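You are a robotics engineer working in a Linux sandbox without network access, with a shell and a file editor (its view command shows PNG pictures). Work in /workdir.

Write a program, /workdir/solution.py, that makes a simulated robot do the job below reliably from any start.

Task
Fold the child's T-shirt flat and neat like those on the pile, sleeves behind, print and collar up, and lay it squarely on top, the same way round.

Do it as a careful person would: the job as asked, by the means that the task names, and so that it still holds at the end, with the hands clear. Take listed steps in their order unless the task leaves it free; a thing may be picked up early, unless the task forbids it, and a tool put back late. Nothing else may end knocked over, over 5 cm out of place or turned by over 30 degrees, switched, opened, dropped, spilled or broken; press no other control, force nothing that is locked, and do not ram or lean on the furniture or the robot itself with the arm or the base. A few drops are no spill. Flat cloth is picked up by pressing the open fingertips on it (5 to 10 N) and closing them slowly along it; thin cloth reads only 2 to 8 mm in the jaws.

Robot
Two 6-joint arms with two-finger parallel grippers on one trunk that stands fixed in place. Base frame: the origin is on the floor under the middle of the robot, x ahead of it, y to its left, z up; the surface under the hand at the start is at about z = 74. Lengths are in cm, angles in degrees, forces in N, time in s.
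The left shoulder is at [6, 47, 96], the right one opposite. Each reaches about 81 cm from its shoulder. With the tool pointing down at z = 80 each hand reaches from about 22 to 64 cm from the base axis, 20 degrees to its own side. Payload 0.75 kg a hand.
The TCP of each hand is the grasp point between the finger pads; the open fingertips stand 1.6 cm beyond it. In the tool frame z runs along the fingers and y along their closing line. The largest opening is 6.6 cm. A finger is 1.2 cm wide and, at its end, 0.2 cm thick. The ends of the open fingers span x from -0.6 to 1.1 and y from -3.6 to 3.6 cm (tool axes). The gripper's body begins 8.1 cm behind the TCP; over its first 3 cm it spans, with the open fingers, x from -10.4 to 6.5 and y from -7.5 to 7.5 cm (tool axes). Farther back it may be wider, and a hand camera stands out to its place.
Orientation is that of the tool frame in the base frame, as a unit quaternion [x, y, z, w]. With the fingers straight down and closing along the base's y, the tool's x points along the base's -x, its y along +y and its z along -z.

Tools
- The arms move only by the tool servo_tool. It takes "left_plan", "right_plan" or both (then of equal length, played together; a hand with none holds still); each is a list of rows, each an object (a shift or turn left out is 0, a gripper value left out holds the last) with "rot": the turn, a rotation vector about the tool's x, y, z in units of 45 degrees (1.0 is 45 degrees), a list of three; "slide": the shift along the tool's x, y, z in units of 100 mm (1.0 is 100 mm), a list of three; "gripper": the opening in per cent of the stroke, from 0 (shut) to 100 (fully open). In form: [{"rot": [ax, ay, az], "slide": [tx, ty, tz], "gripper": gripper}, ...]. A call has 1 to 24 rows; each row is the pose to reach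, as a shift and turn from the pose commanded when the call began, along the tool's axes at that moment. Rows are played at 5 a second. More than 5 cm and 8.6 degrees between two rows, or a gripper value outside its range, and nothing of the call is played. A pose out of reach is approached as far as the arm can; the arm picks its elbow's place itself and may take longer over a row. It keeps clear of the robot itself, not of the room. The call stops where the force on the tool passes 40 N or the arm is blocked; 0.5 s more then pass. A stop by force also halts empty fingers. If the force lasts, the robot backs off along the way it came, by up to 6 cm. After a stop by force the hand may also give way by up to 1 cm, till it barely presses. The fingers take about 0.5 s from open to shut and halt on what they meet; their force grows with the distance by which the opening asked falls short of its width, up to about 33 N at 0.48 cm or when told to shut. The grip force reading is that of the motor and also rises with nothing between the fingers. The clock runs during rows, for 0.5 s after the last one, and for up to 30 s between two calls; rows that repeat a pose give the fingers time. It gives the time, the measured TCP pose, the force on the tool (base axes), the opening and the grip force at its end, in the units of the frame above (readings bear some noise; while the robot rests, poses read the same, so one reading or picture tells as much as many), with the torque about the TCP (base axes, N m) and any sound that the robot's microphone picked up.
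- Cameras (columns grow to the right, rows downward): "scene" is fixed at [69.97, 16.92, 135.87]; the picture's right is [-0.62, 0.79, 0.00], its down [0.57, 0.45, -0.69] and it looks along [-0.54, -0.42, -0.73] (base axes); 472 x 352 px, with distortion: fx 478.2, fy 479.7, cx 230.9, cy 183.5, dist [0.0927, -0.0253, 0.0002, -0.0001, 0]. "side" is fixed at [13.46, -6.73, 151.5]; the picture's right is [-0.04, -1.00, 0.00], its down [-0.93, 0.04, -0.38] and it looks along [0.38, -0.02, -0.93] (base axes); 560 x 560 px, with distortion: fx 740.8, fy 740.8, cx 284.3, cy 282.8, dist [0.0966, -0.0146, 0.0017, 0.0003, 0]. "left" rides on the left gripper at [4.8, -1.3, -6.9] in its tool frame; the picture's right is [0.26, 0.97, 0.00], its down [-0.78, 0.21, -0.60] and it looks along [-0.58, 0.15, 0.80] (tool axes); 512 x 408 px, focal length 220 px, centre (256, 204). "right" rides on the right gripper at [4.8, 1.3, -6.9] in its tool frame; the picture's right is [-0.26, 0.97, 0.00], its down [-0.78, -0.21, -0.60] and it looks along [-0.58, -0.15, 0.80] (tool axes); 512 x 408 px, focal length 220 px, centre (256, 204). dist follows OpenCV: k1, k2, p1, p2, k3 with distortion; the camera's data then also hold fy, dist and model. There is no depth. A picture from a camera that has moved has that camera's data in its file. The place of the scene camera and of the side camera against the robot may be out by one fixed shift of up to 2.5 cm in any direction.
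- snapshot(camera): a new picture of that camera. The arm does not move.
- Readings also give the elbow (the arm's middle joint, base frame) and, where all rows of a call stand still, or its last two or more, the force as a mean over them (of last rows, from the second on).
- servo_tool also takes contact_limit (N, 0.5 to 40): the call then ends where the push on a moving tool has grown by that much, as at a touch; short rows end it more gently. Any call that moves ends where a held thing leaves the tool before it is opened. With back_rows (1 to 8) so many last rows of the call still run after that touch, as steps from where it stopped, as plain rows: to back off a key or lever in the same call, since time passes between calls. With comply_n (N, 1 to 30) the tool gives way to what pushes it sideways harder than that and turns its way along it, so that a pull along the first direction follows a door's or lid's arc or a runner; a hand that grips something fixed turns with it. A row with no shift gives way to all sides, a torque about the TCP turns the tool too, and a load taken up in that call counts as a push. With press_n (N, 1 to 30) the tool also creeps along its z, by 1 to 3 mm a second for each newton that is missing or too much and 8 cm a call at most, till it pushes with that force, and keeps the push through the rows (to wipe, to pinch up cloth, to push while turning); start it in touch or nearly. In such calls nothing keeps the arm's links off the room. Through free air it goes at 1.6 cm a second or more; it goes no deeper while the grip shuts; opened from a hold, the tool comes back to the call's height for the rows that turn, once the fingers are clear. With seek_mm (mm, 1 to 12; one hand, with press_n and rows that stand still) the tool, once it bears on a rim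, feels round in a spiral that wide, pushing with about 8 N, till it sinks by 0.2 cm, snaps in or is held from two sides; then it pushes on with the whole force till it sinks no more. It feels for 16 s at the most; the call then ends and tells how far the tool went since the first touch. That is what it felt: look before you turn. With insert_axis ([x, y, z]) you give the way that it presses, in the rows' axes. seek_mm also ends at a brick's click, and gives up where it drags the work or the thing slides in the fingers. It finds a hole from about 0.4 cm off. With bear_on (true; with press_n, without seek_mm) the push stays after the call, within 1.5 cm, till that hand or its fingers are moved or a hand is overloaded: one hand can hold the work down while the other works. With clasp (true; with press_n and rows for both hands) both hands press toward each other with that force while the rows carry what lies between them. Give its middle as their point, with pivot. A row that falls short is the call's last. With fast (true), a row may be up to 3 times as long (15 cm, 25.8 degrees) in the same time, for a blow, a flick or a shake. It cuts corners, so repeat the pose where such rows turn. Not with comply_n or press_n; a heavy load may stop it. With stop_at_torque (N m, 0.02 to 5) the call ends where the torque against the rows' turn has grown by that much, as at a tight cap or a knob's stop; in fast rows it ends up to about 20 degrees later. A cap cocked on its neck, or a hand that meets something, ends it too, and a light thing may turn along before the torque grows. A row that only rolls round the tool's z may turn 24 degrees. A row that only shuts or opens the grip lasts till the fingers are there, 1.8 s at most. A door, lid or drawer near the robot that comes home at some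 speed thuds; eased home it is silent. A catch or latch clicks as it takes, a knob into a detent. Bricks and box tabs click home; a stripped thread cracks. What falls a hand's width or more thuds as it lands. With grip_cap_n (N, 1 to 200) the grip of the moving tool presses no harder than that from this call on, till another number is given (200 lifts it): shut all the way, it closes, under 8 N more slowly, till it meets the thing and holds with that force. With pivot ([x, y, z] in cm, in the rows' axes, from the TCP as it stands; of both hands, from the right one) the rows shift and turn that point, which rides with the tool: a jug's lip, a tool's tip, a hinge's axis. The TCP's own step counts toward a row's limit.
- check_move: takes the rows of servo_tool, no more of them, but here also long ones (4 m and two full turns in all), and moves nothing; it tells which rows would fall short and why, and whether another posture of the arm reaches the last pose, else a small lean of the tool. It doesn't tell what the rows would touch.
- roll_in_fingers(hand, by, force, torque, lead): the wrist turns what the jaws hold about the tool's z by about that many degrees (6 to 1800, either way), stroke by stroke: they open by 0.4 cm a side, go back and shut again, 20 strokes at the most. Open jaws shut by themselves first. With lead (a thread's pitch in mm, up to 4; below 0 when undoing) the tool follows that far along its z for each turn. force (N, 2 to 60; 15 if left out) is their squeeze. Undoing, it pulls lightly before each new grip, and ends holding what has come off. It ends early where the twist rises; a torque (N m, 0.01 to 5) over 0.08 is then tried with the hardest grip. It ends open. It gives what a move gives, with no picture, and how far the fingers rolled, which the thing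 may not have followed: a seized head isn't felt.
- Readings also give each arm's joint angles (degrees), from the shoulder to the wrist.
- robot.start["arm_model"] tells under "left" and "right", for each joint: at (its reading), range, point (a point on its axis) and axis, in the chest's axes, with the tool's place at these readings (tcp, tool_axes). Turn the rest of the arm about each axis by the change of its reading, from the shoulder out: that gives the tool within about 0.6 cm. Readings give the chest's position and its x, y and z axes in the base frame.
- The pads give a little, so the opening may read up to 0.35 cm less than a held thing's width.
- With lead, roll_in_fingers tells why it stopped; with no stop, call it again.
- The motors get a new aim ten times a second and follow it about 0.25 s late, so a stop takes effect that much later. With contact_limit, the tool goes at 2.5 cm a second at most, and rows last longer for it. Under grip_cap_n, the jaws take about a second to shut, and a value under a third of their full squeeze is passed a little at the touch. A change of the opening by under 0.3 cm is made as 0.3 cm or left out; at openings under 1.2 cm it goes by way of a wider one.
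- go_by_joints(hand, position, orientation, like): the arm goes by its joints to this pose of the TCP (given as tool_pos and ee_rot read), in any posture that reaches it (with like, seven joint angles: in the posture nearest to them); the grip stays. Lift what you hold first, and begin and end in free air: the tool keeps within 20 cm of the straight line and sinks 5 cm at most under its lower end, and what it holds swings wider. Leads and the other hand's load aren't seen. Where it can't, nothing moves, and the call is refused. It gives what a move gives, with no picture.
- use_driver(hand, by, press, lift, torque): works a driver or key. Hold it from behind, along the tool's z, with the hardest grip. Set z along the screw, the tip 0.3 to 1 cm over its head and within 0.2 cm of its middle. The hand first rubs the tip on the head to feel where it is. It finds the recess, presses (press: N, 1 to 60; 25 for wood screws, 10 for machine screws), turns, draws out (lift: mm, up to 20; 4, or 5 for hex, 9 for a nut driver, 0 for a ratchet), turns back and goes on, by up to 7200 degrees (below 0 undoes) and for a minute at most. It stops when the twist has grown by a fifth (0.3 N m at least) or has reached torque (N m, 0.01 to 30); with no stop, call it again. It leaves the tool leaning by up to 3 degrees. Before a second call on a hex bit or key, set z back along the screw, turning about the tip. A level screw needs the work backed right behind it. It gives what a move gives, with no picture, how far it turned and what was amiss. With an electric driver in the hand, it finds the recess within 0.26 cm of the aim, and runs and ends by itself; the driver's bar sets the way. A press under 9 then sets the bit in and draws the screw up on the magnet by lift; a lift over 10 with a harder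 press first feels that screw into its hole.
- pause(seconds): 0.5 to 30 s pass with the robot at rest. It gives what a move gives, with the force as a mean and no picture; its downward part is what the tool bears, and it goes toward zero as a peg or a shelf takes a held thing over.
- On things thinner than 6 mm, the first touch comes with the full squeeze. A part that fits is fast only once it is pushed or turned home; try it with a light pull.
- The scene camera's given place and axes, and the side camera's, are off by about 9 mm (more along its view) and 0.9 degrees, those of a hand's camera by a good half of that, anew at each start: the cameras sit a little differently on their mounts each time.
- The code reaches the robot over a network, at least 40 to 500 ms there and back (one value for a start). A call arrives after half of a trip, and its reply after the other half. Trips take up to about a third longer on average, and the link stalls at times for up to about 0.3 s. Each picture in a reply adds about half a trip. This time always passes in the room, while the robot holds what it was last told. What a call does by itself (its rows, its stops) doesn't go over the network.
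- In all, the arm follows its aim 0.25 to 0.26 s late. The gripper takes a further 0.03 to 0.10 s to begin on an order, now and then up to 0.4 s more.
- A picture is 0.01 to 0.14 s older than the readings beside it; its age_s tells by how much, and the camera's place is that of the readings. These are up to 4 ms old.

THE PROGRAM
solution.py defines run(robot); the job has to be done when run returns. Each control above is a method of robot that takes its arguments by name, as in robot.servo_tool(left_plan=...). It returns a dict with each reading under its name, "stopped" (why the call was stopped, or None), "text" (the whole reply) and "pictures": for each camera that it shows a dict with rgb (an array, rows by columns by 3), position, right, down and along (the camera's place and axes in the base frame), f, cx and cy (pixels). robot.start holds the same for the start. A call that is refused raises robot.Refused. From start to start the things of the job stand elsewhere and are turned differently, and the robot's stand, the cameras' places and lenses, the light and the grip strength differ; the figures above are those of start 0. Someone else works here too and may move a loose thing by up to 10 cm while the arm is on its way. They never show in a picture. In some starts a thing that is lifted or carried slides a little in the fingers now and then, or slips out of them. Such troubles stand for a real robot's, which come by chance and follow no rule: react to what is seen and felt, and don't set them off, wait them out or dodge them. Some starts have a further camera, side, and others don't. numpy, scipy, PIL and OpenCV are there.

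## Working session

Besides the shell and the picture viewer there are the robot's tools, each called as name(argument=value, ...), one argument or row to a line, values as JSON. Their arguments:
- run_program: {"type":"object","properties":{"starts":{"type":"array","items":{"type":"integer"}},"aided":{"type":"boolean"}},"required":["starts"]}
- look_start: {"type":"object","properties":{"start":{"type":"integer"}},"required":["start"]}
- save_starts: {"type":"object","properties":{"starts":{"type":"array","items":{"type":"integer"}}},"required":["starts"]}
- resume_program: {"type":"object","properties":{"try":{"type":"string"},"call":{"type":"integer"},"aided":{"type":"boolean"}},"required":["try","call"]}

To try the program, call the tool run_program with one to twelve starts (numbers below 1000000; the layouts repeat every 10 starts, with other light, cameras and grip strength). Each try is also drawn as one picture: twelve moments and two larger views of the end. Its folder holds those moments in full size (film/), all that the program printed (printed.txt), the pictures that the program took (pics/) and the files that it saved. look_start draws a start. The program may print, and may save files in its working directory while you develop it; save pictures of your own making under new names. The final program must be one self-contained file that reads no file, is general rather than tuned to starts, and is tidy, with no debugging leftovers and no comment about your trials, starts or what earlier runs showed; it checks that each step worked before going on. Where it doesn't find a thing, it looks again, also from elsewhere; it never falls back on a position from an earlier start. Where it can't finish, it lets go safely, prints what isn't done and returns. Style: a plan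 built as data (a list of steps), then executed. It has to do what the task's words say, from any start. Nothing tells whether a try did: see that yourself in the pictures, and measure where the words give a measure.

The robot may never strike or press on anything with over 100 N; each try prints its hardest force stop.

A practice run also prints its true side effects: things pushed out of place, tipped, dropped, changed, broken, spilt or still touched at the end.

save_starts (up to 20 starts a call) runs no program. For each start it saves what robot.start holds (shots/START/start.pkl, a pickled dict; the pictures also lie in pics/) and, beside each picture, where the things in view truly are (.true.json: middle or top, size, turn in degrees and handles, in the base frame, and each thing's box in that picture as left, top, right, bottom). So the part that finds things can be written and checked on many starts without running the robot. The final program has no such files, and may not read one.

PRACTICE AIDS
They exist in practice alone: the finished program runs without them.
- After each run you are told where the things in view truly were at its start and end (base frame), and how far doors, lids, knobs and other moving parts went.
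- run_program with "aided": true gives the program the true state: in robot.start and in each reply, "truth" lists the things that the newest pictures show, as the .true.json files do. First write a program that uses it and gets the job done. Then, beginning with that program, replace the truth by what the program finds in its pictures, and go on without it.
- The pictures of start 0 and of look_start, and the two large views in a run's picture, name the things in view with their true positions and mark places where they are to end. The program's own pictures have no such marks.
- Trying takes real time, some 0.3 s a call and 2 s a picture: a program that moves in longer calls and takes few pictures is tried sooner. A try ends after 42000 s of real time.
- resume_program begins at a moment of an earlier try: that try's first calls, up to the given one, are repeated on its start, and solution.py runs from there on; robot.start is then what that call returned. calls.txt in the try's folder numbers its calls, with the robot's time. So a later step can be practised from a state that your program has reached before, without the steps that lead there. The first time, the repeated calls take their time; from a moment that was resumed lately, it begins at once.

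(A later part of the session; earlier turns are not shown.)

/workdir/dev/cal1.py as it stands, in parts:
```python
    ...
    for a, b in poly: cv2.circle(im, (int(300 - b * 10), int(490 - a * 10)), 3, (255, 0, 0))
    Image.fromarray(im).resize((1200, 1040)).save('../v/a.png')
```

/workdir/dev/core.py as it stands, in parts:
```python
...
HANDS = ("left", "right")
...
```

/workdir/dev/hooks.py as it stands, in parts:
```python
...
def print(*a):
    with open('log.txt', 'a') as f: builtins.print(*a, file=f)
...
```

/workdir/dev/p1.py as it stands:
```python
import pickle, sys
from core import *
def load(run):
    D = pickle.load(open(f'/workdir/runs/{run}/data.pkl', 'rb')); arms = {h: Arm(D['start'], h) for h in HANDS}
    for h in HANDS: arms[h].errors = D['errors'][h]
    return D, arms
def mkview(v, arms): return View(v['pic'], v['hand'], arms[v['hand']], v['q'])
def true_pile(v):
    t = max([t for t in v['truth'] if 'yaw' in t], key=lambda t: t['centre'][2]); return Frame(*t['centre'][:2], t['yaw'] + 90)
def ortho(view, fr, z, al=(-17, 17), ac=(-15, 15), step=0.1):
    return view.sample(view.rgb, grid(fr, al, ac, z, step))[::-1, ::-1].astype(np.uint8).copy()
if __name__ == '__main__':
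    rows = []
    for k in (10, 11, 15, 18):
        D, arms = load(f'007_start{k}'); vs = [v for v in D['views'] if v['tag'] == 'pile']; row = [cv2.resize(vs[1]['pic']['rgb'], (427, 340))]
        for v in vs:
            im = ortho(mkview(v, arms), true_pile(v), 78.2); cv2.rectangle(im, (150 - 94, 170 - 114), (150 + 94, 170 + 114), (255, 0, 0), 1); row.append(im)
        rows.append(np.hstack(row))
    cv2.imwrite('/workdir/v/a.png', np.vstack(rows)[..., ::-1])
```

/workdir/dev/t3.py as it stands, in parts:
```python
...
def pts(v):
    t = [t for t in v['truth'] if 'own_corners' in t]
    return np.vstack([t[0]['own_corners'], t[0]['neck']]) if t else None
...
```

View /workdir/v/a.png

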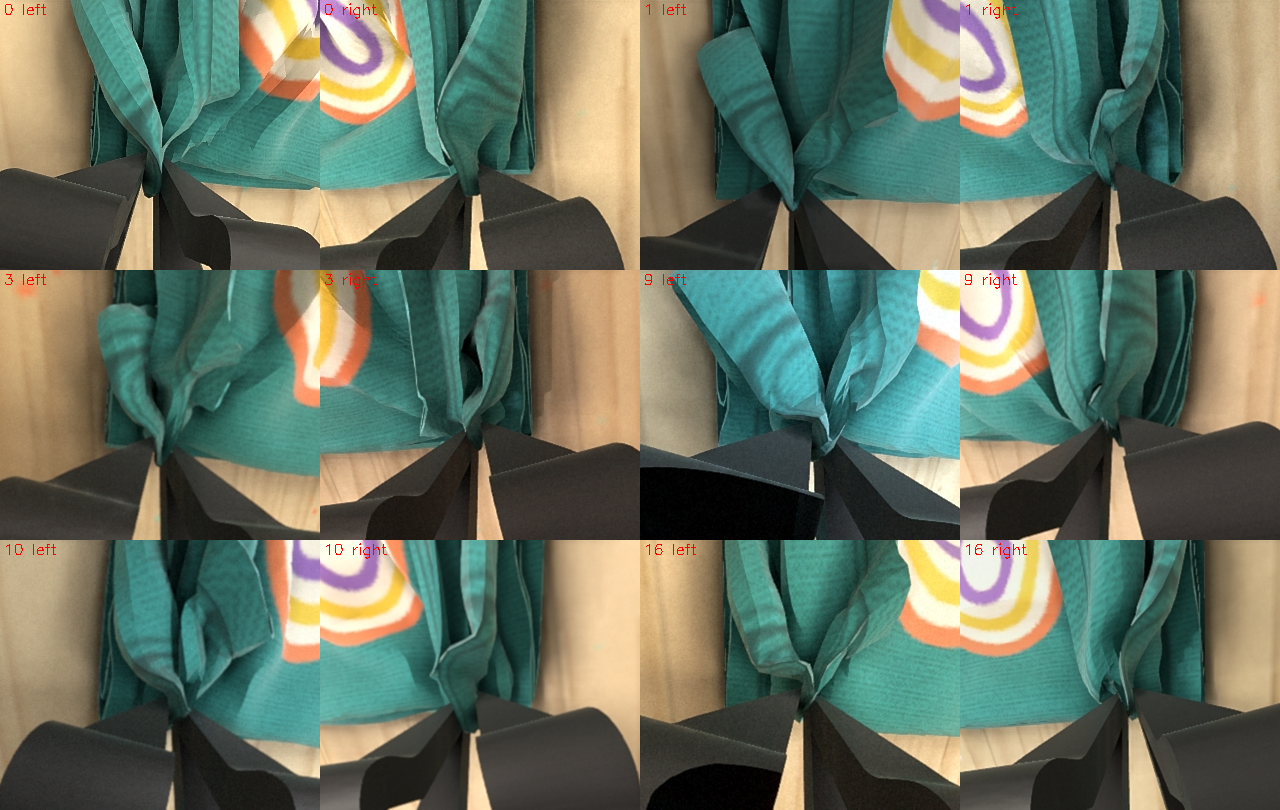

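```bash
cd /workdir/dev; python3 - <<'E'
from p1 import *
np.set_printoptions(precision=1, suppress=True, linewidth=220)
ims = []
for k in (0, 1, 2, 3, 4, 5, 7, 8, 9, 10, 16):
    D, arms = load(f'009_start{k}'); out = []
    for tag in ('strip look', 'half pinch', 'half carry', 'half release', 'half look'):
        v = [v for v in D['views'] if v['tag'] == tag][-1]; t = [t for t in v['truth'] if 'own_corners' in t][0]
        out.append(np.array(t['own_corners'])[2:] - [0, t['neck'][1], 74])
    print(k, 'near', *[o[0] for o in out], '\n   far', *[o[1] for o in out])
    if k in (0, 1, 9, 16, 8, 3):
        for h in HANDS:
            v = [v for v in D['views'] if v['tag'] == 'half carry' and v['hand'] == h][-1]
            im = cv2.resize(v['pic']['rgb'][:300], None, fx=0.8, fy=0.8); cv2.putText(im, f"{k} {h}", (3, 14), 0, 0.5, (255, 0, 0), 1); ims.append(im)
cv2.imwrite('../v/a.png', np.vstack([np.hstack(ims[i:i + 3]) for i in range(0, 12, 3)])[..., ::-1])
E
ls ../runs/009_start1/film
```

```text
0 near [36.   6.9  1.8] [36.   7.3  1.4] [26.5  7.8 19.3] [44.3  7.2  1.2] [44.4  8.5  1.8] 
   far [34.5 -6.2  1.4] [34.6 -5.5  2.4] [30.3 -4.3 19.9] [46.4  6.6  0.7] [46.3  7.8  0.9]
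1 near [38.   6.8  1.8] [37.6  7.3  1.6] [26.9  7.4 18.3] [43.2  7.3  2.3] [43.2  7.9  2.8] 
   far [36.5 -6.9  1.9] [36.3 -6.2  2.2] [31.6  6.8 11.5] [42.9  9.2  1.4] [42.8  9.7  1.7]
2 near [37.3  6.8  1.9] [37.1  7.2  1.4] [26.7  7.  18.6] [42.3  7.5  2.2] [42.2  7.7  2.4] 
   far [36.6 -7.2  2.2] [36.7 -6.5  2.9] [30.8 10.1 12. ] [43.1  8.5  1.6] [43.1  8.7  1.8]
3 near [37.3  6.2  1.9] [37.3  6.6  1.7] [27.2  6.9 18. ] [44.4  7.4  2.7] [44.3  8.9  3. ] 
   far [36.5 -7.   2.4] [36.4 -6.8  2.4] [32.8  9.4 11.4] [44.9  8.4  1. ] [44.9  9.7  1.1]
4 near [38.5  7.1  1.9] [38.3  7.1  2. ] [26.8  7.6 17.9] [41.1  7.4  1.4] [41.3  7.7  1.8] 
   far [37.4 -6.4  2.3] [37.2 -6.2  2.8] [30.6  8.8 12.1] [43.1  6.3  0.7] [43.1  6.4  0.9]
5 near [36.4  6.2  1.9] [36.   6.6  1.6] [26.5  6.7 18. ] [42.5  6.1  2.3] [42.4  6.1  2.8] 
   far [36.1 -7.6  2.4] [35.8 -6.7  2.7] [28.8  0.5 11.8] [42.1  8.   1.1] [42.1  7.9  1.5]
7 near [37.1  7.2  1.8] [36.7  7.7  1.3] [26.9  7.9 18.1] [43.6  8.4  1.5] [43.6  8.1  1.9] 
   far [36.2 -6.7  2.1] [36.  -5.8  2.4] [29.1 -5.1 17.4] [46.8  8.3  0.5] [46.8  7.9  0.9]
8 near [37.8  6.9  1.9] [37.4  6.8  1.6] [26.9  6.3 18.7] [41.   7.1  2.5] [41.1  8.2  2.7] 
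   far [36.1 -6.6  1.9] [35.6 -6.7  1.9] [28.4 -6.7 20.2] [43.4  3.3  0.7] [43.4  4.4  0.8]
9 near [37.7  5.6  2. ] [37.6  6.2  1.9] [27.5  6.5 19.1] [43.5  6.9  1.4] [43.6  6.9  2. ] 
   far [36.7 -7.   2.6] [36.9 -6.3  3. ] [33.1  0.2 14.9] [43.5  9.8  1.3] [43.5  9.9  1.5]
10 near [36.6  7.3  1.9] [36.2  7.9  1.5] [27.3  8.4 19.6] [43.4  8.8  1. ] [43.5  8.8  1.4] 
   far [35.4 -5.8  1.5] [35.  -4.6  2.8] [32.5  7.1 13.6] [46.   5.6  0.6] [46.   5.3  0.9]
16 near [37.3  8.   1.5] [36.7  8.8  1.3] [26.8  9.  18.4] [43.6  9.3  1.9] [43.4  8.7  2.6] 
   far [36.9 -6.   2.1] [36.5 -4.8  2.4] [28.7 -4.5 18.5] [45.4  9.4  0.5] [45.5  8.8  1. ]
00_0s.png
01_22s.png
02_38s.png
03_54s.png
04_75s.png
05_87s.png
06_112s.png
07_126s.png
08_157s.png
09_166s.png
10_180s.png
11_190s.png
```

View /workdir/v/a.png

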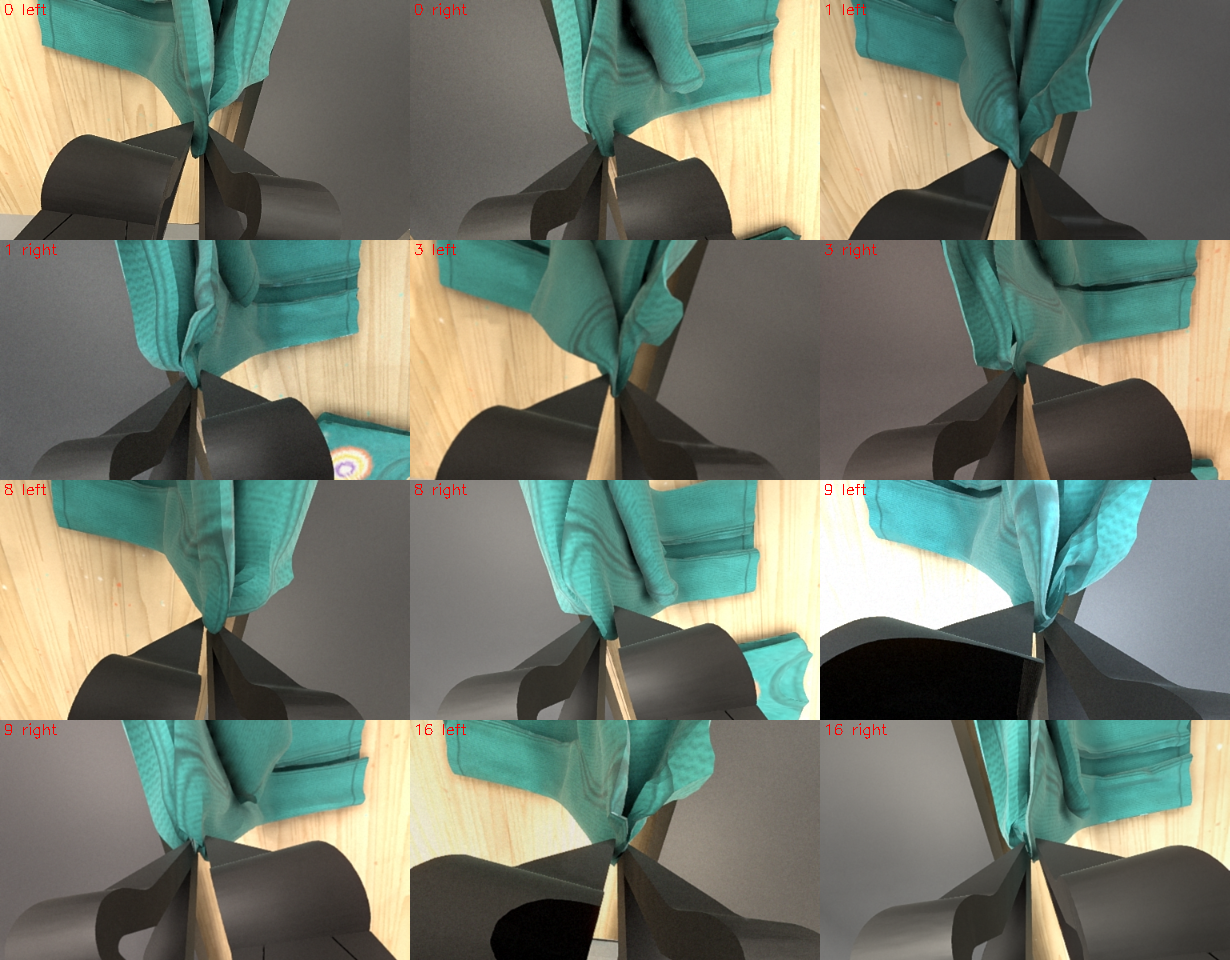

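```bash
cd /workdir/dev; R=17 N=240 python3 look.py ../v/a.png 5 '^(look packet|end)$' 008_start{1,2,3,4,8,11}; grep -h -E "^(PINCH (half|transfer)|LAID|GIVE)" ../runs/008_start{1,2,3,4,8,11}/log.txt | cut -c1-200
```

```text
PINCH half 0 {'left': (0.2, 'tilt', 9.5), 'right': (0.27, 'tilt', 9.2)}
GIVE UP the right arm cannot reach [62.  1. 77.]
PINCH half 0 {'left': (0.55, 'tilt', 9.5), 'right': (0.65, 'tilt', 9.4)}
GIVE UP the right arm cannot reach [69. -3. 76.]
PINCH half 0 {'left': (0.2, 'tilt', 6.3), 'right': (0.31, 'tilt', 6.5)}
GIVE UP the left arm cannot reach [76. 10. 85.]
PINCH half 0 {'left': (0.26, 'tilt', 9.9), 'right': (0.27, 'tilt', 8.8)}
GIVE UP the left arm cannot reach [75. 12. 81.]
PINCH half 0 {'left': (4.56, 'tilt', 12.8), 'right': (3.4, 'tilt', 11.7)}
GIVE UP the left arm cannot reach [82. 12. 84.]
PINCH half 0 {'left': (0.33, 'tilt', 9.6), 'right': (0.52, 'tilt', 9.0)}
GIVE UP the left arm cannot reach [30. 14. 81.]
```

View /workdir/v/a.png

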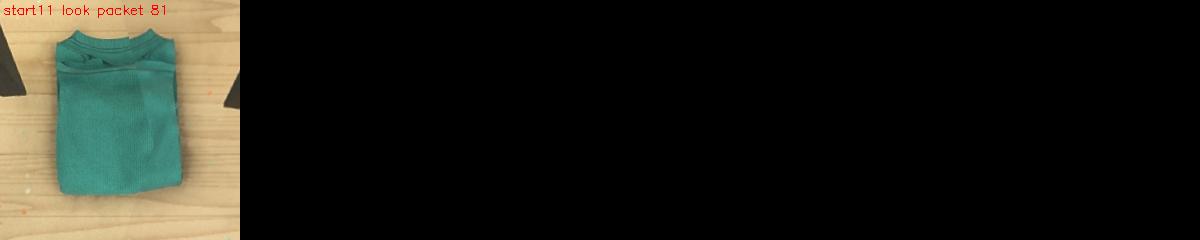

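```bash
cd /workdir; for k in 1 2 3 4 11; do grep -h -E "^(LOOK strip|WATCH|FAR|LOOK packet)|half t=" runs/008_start$k/log.txt | cut -c1-250 | grep -v "F=.*F=.*xx" | sed -e 's/ re=\[[^]]*\]//g' -e 's/ F=\[[^]]*\]//g' | grep -v -E "real=[0-9] "; echo; done | head -60; cd dev;  R=27 N=240 python3 look.py ../v/a.png 6 '^(look strip|half)$' 008_start{1,2,3,4,8,11}
```

```text
LOOK strip (50.0, 2.7) heading 5.0 [14.16 17.65  7.43  7.  ] n 212 share 0.9 out [-0.84  4.92] TRUE corners [[28.3, 0.5], [26.6, 14.8], [58.4, 28.7], [61.0, 11.8]] neck [70.8, 5.1, 74.2] top 75.9 open 0.72
[67] half t=105.7 real=13 | l p=[27.1 11. 74.7] e=[-0. -0. 0.] w=5.4 g=0.0 | r p=[28.3 -2.8 74.8] e=[0. 0. 0.1] w=5.31 g=0.1
[68] half t=108.4 real=83 press | l p=[29.4 10.6 74.4] e=[-0.3 -0.2 -0. ] w=0.2 g=33.4 | r p=[30.4 -1.9 74.6] e=[-0.4 0.3 0.1] w=0.27 g=32.7
[71] half t=111.8 real=97 | l p=[31.5 11.5 94.5] e=[-0.2 0.2 -0.5] w=0.18 g=32.8 | r p=[32.5 -2.8 94.3] e=[-0.4 -0.5 -0.7] w=0.27 g=32.9
WATCH {'left': 0.18, 'right': 0.27} TRUE corners [[32.6, 0.7], [30.0, 14.2], [54.0, 27.2], [54.5, 10.4]] neck [64.0, 3.2, 74.2] top 95.6 open 0.6
FAR (42.6, 1.3) heading 3.9 [62.38  7.99 74.  ] 55 0.47 predicted drag 12.5 got 7.513155081999008
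[75] half t=115.9 real=145 | l p=[58.7 14.1 77.3] e=[-0.2 -0.5 0.9] w=0.18 g=33.2 | r p=[59.7 0.8 77.1] e=[-0.2 -0.2 0.7] w=0.27 g=33.1
[76] half t=117.0 real=41 | l p=[59. 14.5 76.5] e=[ 0.1 -0.1 0.1] w=0.18 g=32.7 | r p=[59.9 1. 76.5] e=[ 0. -0. 0.1] w=0.27 g=33.3

LOOK strip (49.9, 3.0) heading 5.9 [7.86 7.03 9.14 8.33] n 206 share 0.98 out [-0.62  0.23] TRUE corners [[28.3, -0.7], [27.9, 1.8], [61.0, -2.6], [60.7, 11.2]] neck [70.6, 4.9, 74.2] top 76.7 open 0.48
[67] half t=112.4 real=18 | l p=[27.4 7.1 74.8] e=[0.2 0.1 0. ] w=5.58 g=0.1 | r p=[28.6 -6.9 74.5] e=[-0.1 -0.1 -0.2] w=5.3 g=0.2
[68] half t=115.1 real=123 press | l p=[29.7 6.8 74.5] e=[-0.2 -0. 0. ] w=0.55 g=3.8 | r p=[31.1 -5.9 74.3] e=[-0.1 0.2 -0.1] w=0.65 g=3.5
[71] half t=119.0 real=111 | l p=[31.9 6.9 94.5] e=[-0. -0.5 -0.5] w=0.33 g=26.2 | r p=[32.6 -6.6 94.5] e=[-0.7 -0.5 -0.5] w=0.3 g=26.2
WATCH {'left': 0.33, 'right': 0.3} TRUE corners [[32.0, -0.5], [32.8, 1.8], [54.5, -3.6], [54.0, 10.3]] neck [64.0, 4.1, 74.2] top 95.7 open 0.37
FAR (50.6, 2.8) heading 6.5 [70.75  4.48 74.  ] 53 1.0 predicted drag 12.5 got -0.6558874281874109

LOOK strip (51.2, 3.8) heading -3.6 [ 7.19 10.19 11.04  7.  ] n 201 share 0.84 out [-1.62  3.43] TRUE corners [[29.0, 1.1], [32.1, 18.1], [62.9, -0.5], [63.1, 9.6]] neck [71.9, 3.5, 74.2] top 76.6 open 0.55
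[79] half t=146.2 real=11 | l p=[29.5 10.3 74.5] e=[ 0.1 0. -0. ] w=5.34 g=0.1 | r p=[28.6 -3.6 74.7] e=[0.1 0.1 0.1] w=5.38 g=0.0
[80] half t=149.1 real=71 press | l p=[31.7 9.7 74.5] e=[-0.4 0.1 0.1] w=0.2 g=33.2 | r p=[30.8 -3. 74.7] e=[-0.4 0.3 0.3] w=0.31 g=32.5
[83] half t=153.8 real=103 | l p=[34.1 9.9 94.2] e=[ 0. 0.1 -0.8] w=0.2 g=33.8 | r p=[32.9 -3.9 94.4] e=[-0.3 -0.1 -0.6] w=0.31 g=33.1
WATCH {'left': 0.2, 'right': 0.31} TRUE corners [[34.0, 0.8], [33.1, 13.1], [55.3, -2.3], [55.4, 7.8]] neck [64.3, 1.7, 74.2] top 96.4 open 0.39
FAR (66.9, 2.6) heading -2.2 [87.1  3.4 74. ] 51 1.0 predicted drag 12.5 got -15.67158640866651

LOOK strip (50.2, 2.7) heading 3.8 [8.78 8.61 7.93 7.  ] n 199 share 0.95 out [-0.64  0.18] TRUE corners [[28.6, 0.9], [28.1, 3.7], [62.5, -2.5], [60.8, 12.4]] neck [71.1, 4.6, 74.2] top 76.2 open 0.48
[67] half t=106.0 real=18 | l p=[27.4 8.5 74.9] e=[ 0.2 -0. 0.2] w=4.61 g=0.4 | r p=[27.6 -5.5 74.2] e=[-0.5 -0.2 -0.4] w=4.61 g=0.0
[68] half t=108.7 real=125 press | l p=[29. 8. 74.8] e=[-0.5 -0.3 0.3] w=0.26 g=33.5 | r p=[29.8 -4.2 74.1] e=[-0.5 0.5 -0.3] w=0.27 g=32.9
[71] half t=112.0 real=132 | l p=[31.3 8.8 94.3] e=[-0.1 0.1 -0.7] w=0.22 g=32.9 | r p=[31.2 -5.2 94.3] e=[-1.1 -0.3 -0.7] w=0.27 g=33.4
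WATCH {'left': 0.22, 'right': 0.27} TRUE corners [[32.0, 0.8], [32.6, 4.5], [54.5, -4.1], [52.5, 10.8]] neck [63.0, 3.1, 74.2] top 95.7 open 0.38
FAR (60.5, 2.7) heading 5.5 [80.49  5.47 74.  ] 49 1.0 predicted drag 12.5 got -10.263033654972311

LOOK strip (50.2, 2.3) heading 4.0 [7.17 7.   9.6  9.84] n 215 share 0.94 out [-1.19  0.29] TRUE corners [[29.1, -1.3], [28.8, 1.9], [62.7, -5.0], [62.6, 8.1]] neck [71.2, 2.2, 74.2] top 76.1 open 0.5
[67] half t=105.9 real=14 | l p=[28. 7.2 74.9] e=[0.3 0. 0.2] w=5.4 g=0.4 | r p=[28.8 -8.2 74.6] e=[-0. -0.1 -0.1] w=5.4 g=0.1
[68] half t=108.6 real=95 press | l p=[30. 6.6 74.7] e=[-0.4 -0.3 0.3] w=0.33 g=33.5 | r p=[31.1 -7. 74.5] e=[-0.3 0.5 -0. ] w=0.52 g=3.4
[71] half t=112.0 real=126 | l p=[32.4 7.4 94.2] e=[ 0. 0.1 -0.8] w=0.3 g=32.9 | r p=[32.9 -7.8 94.1] e=[-0.5 -0.2 -0.9] w=0.26 g=33.1
WATCH {'left': 0.3, 'right': 0.26} TRUE corners [[34.2, -2.3], [33.3, 2.0], [55.9, -5.7], [55.8, 7.4]] neck [64.5, 1.5, 74.2] top 96.1 open 0.38
FAR (39.1, 1.3) heading 3.9 [59.36  1.28 74.  ] 54 1.0 predicted drag 12.5 got 11.169001363012361
[75] half t=115.9 real=114 | l p=[56. 8.4 76.5] e=[ 0.2 -0.2 0.7] w=0.3 g=33.1 | r p=[56.6 -6.2 76.4] e=[-0.3 0.2 0.6] w=0.26 g=32.7
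[76] half t=117.0 real=45 | l p=[56. 8.5 75.7] e=[ 0.1 -0.1 -0.1] w=0.3 g=32.4 | r p=[56.8 -6.4 75.8] e=[-0.1 0.1 0. ] w=0.26 g=33.3
[79] half t=119.9 real=81 | l p=[60. 9.1 81.1] e=[-0.3 0.2 -1.7] w=3.03 g=0.1 | r p=[61.1 -6.4 80.5] e=[-0.3 -0.3 -2.3] w=3.03 g=0.0
LOOK packet (52.9, 0.8) heading 2.1 [23.34 17.12] n 140 share 0.98 out [-0.55  0.29] TRUE corners [[59.5, -5.8], [60.1, 3.6], [55.6, -5.7], [55.5, 7.3]] neck [64.0, 1.3, 74.2] top 78.0 open 0.27
```

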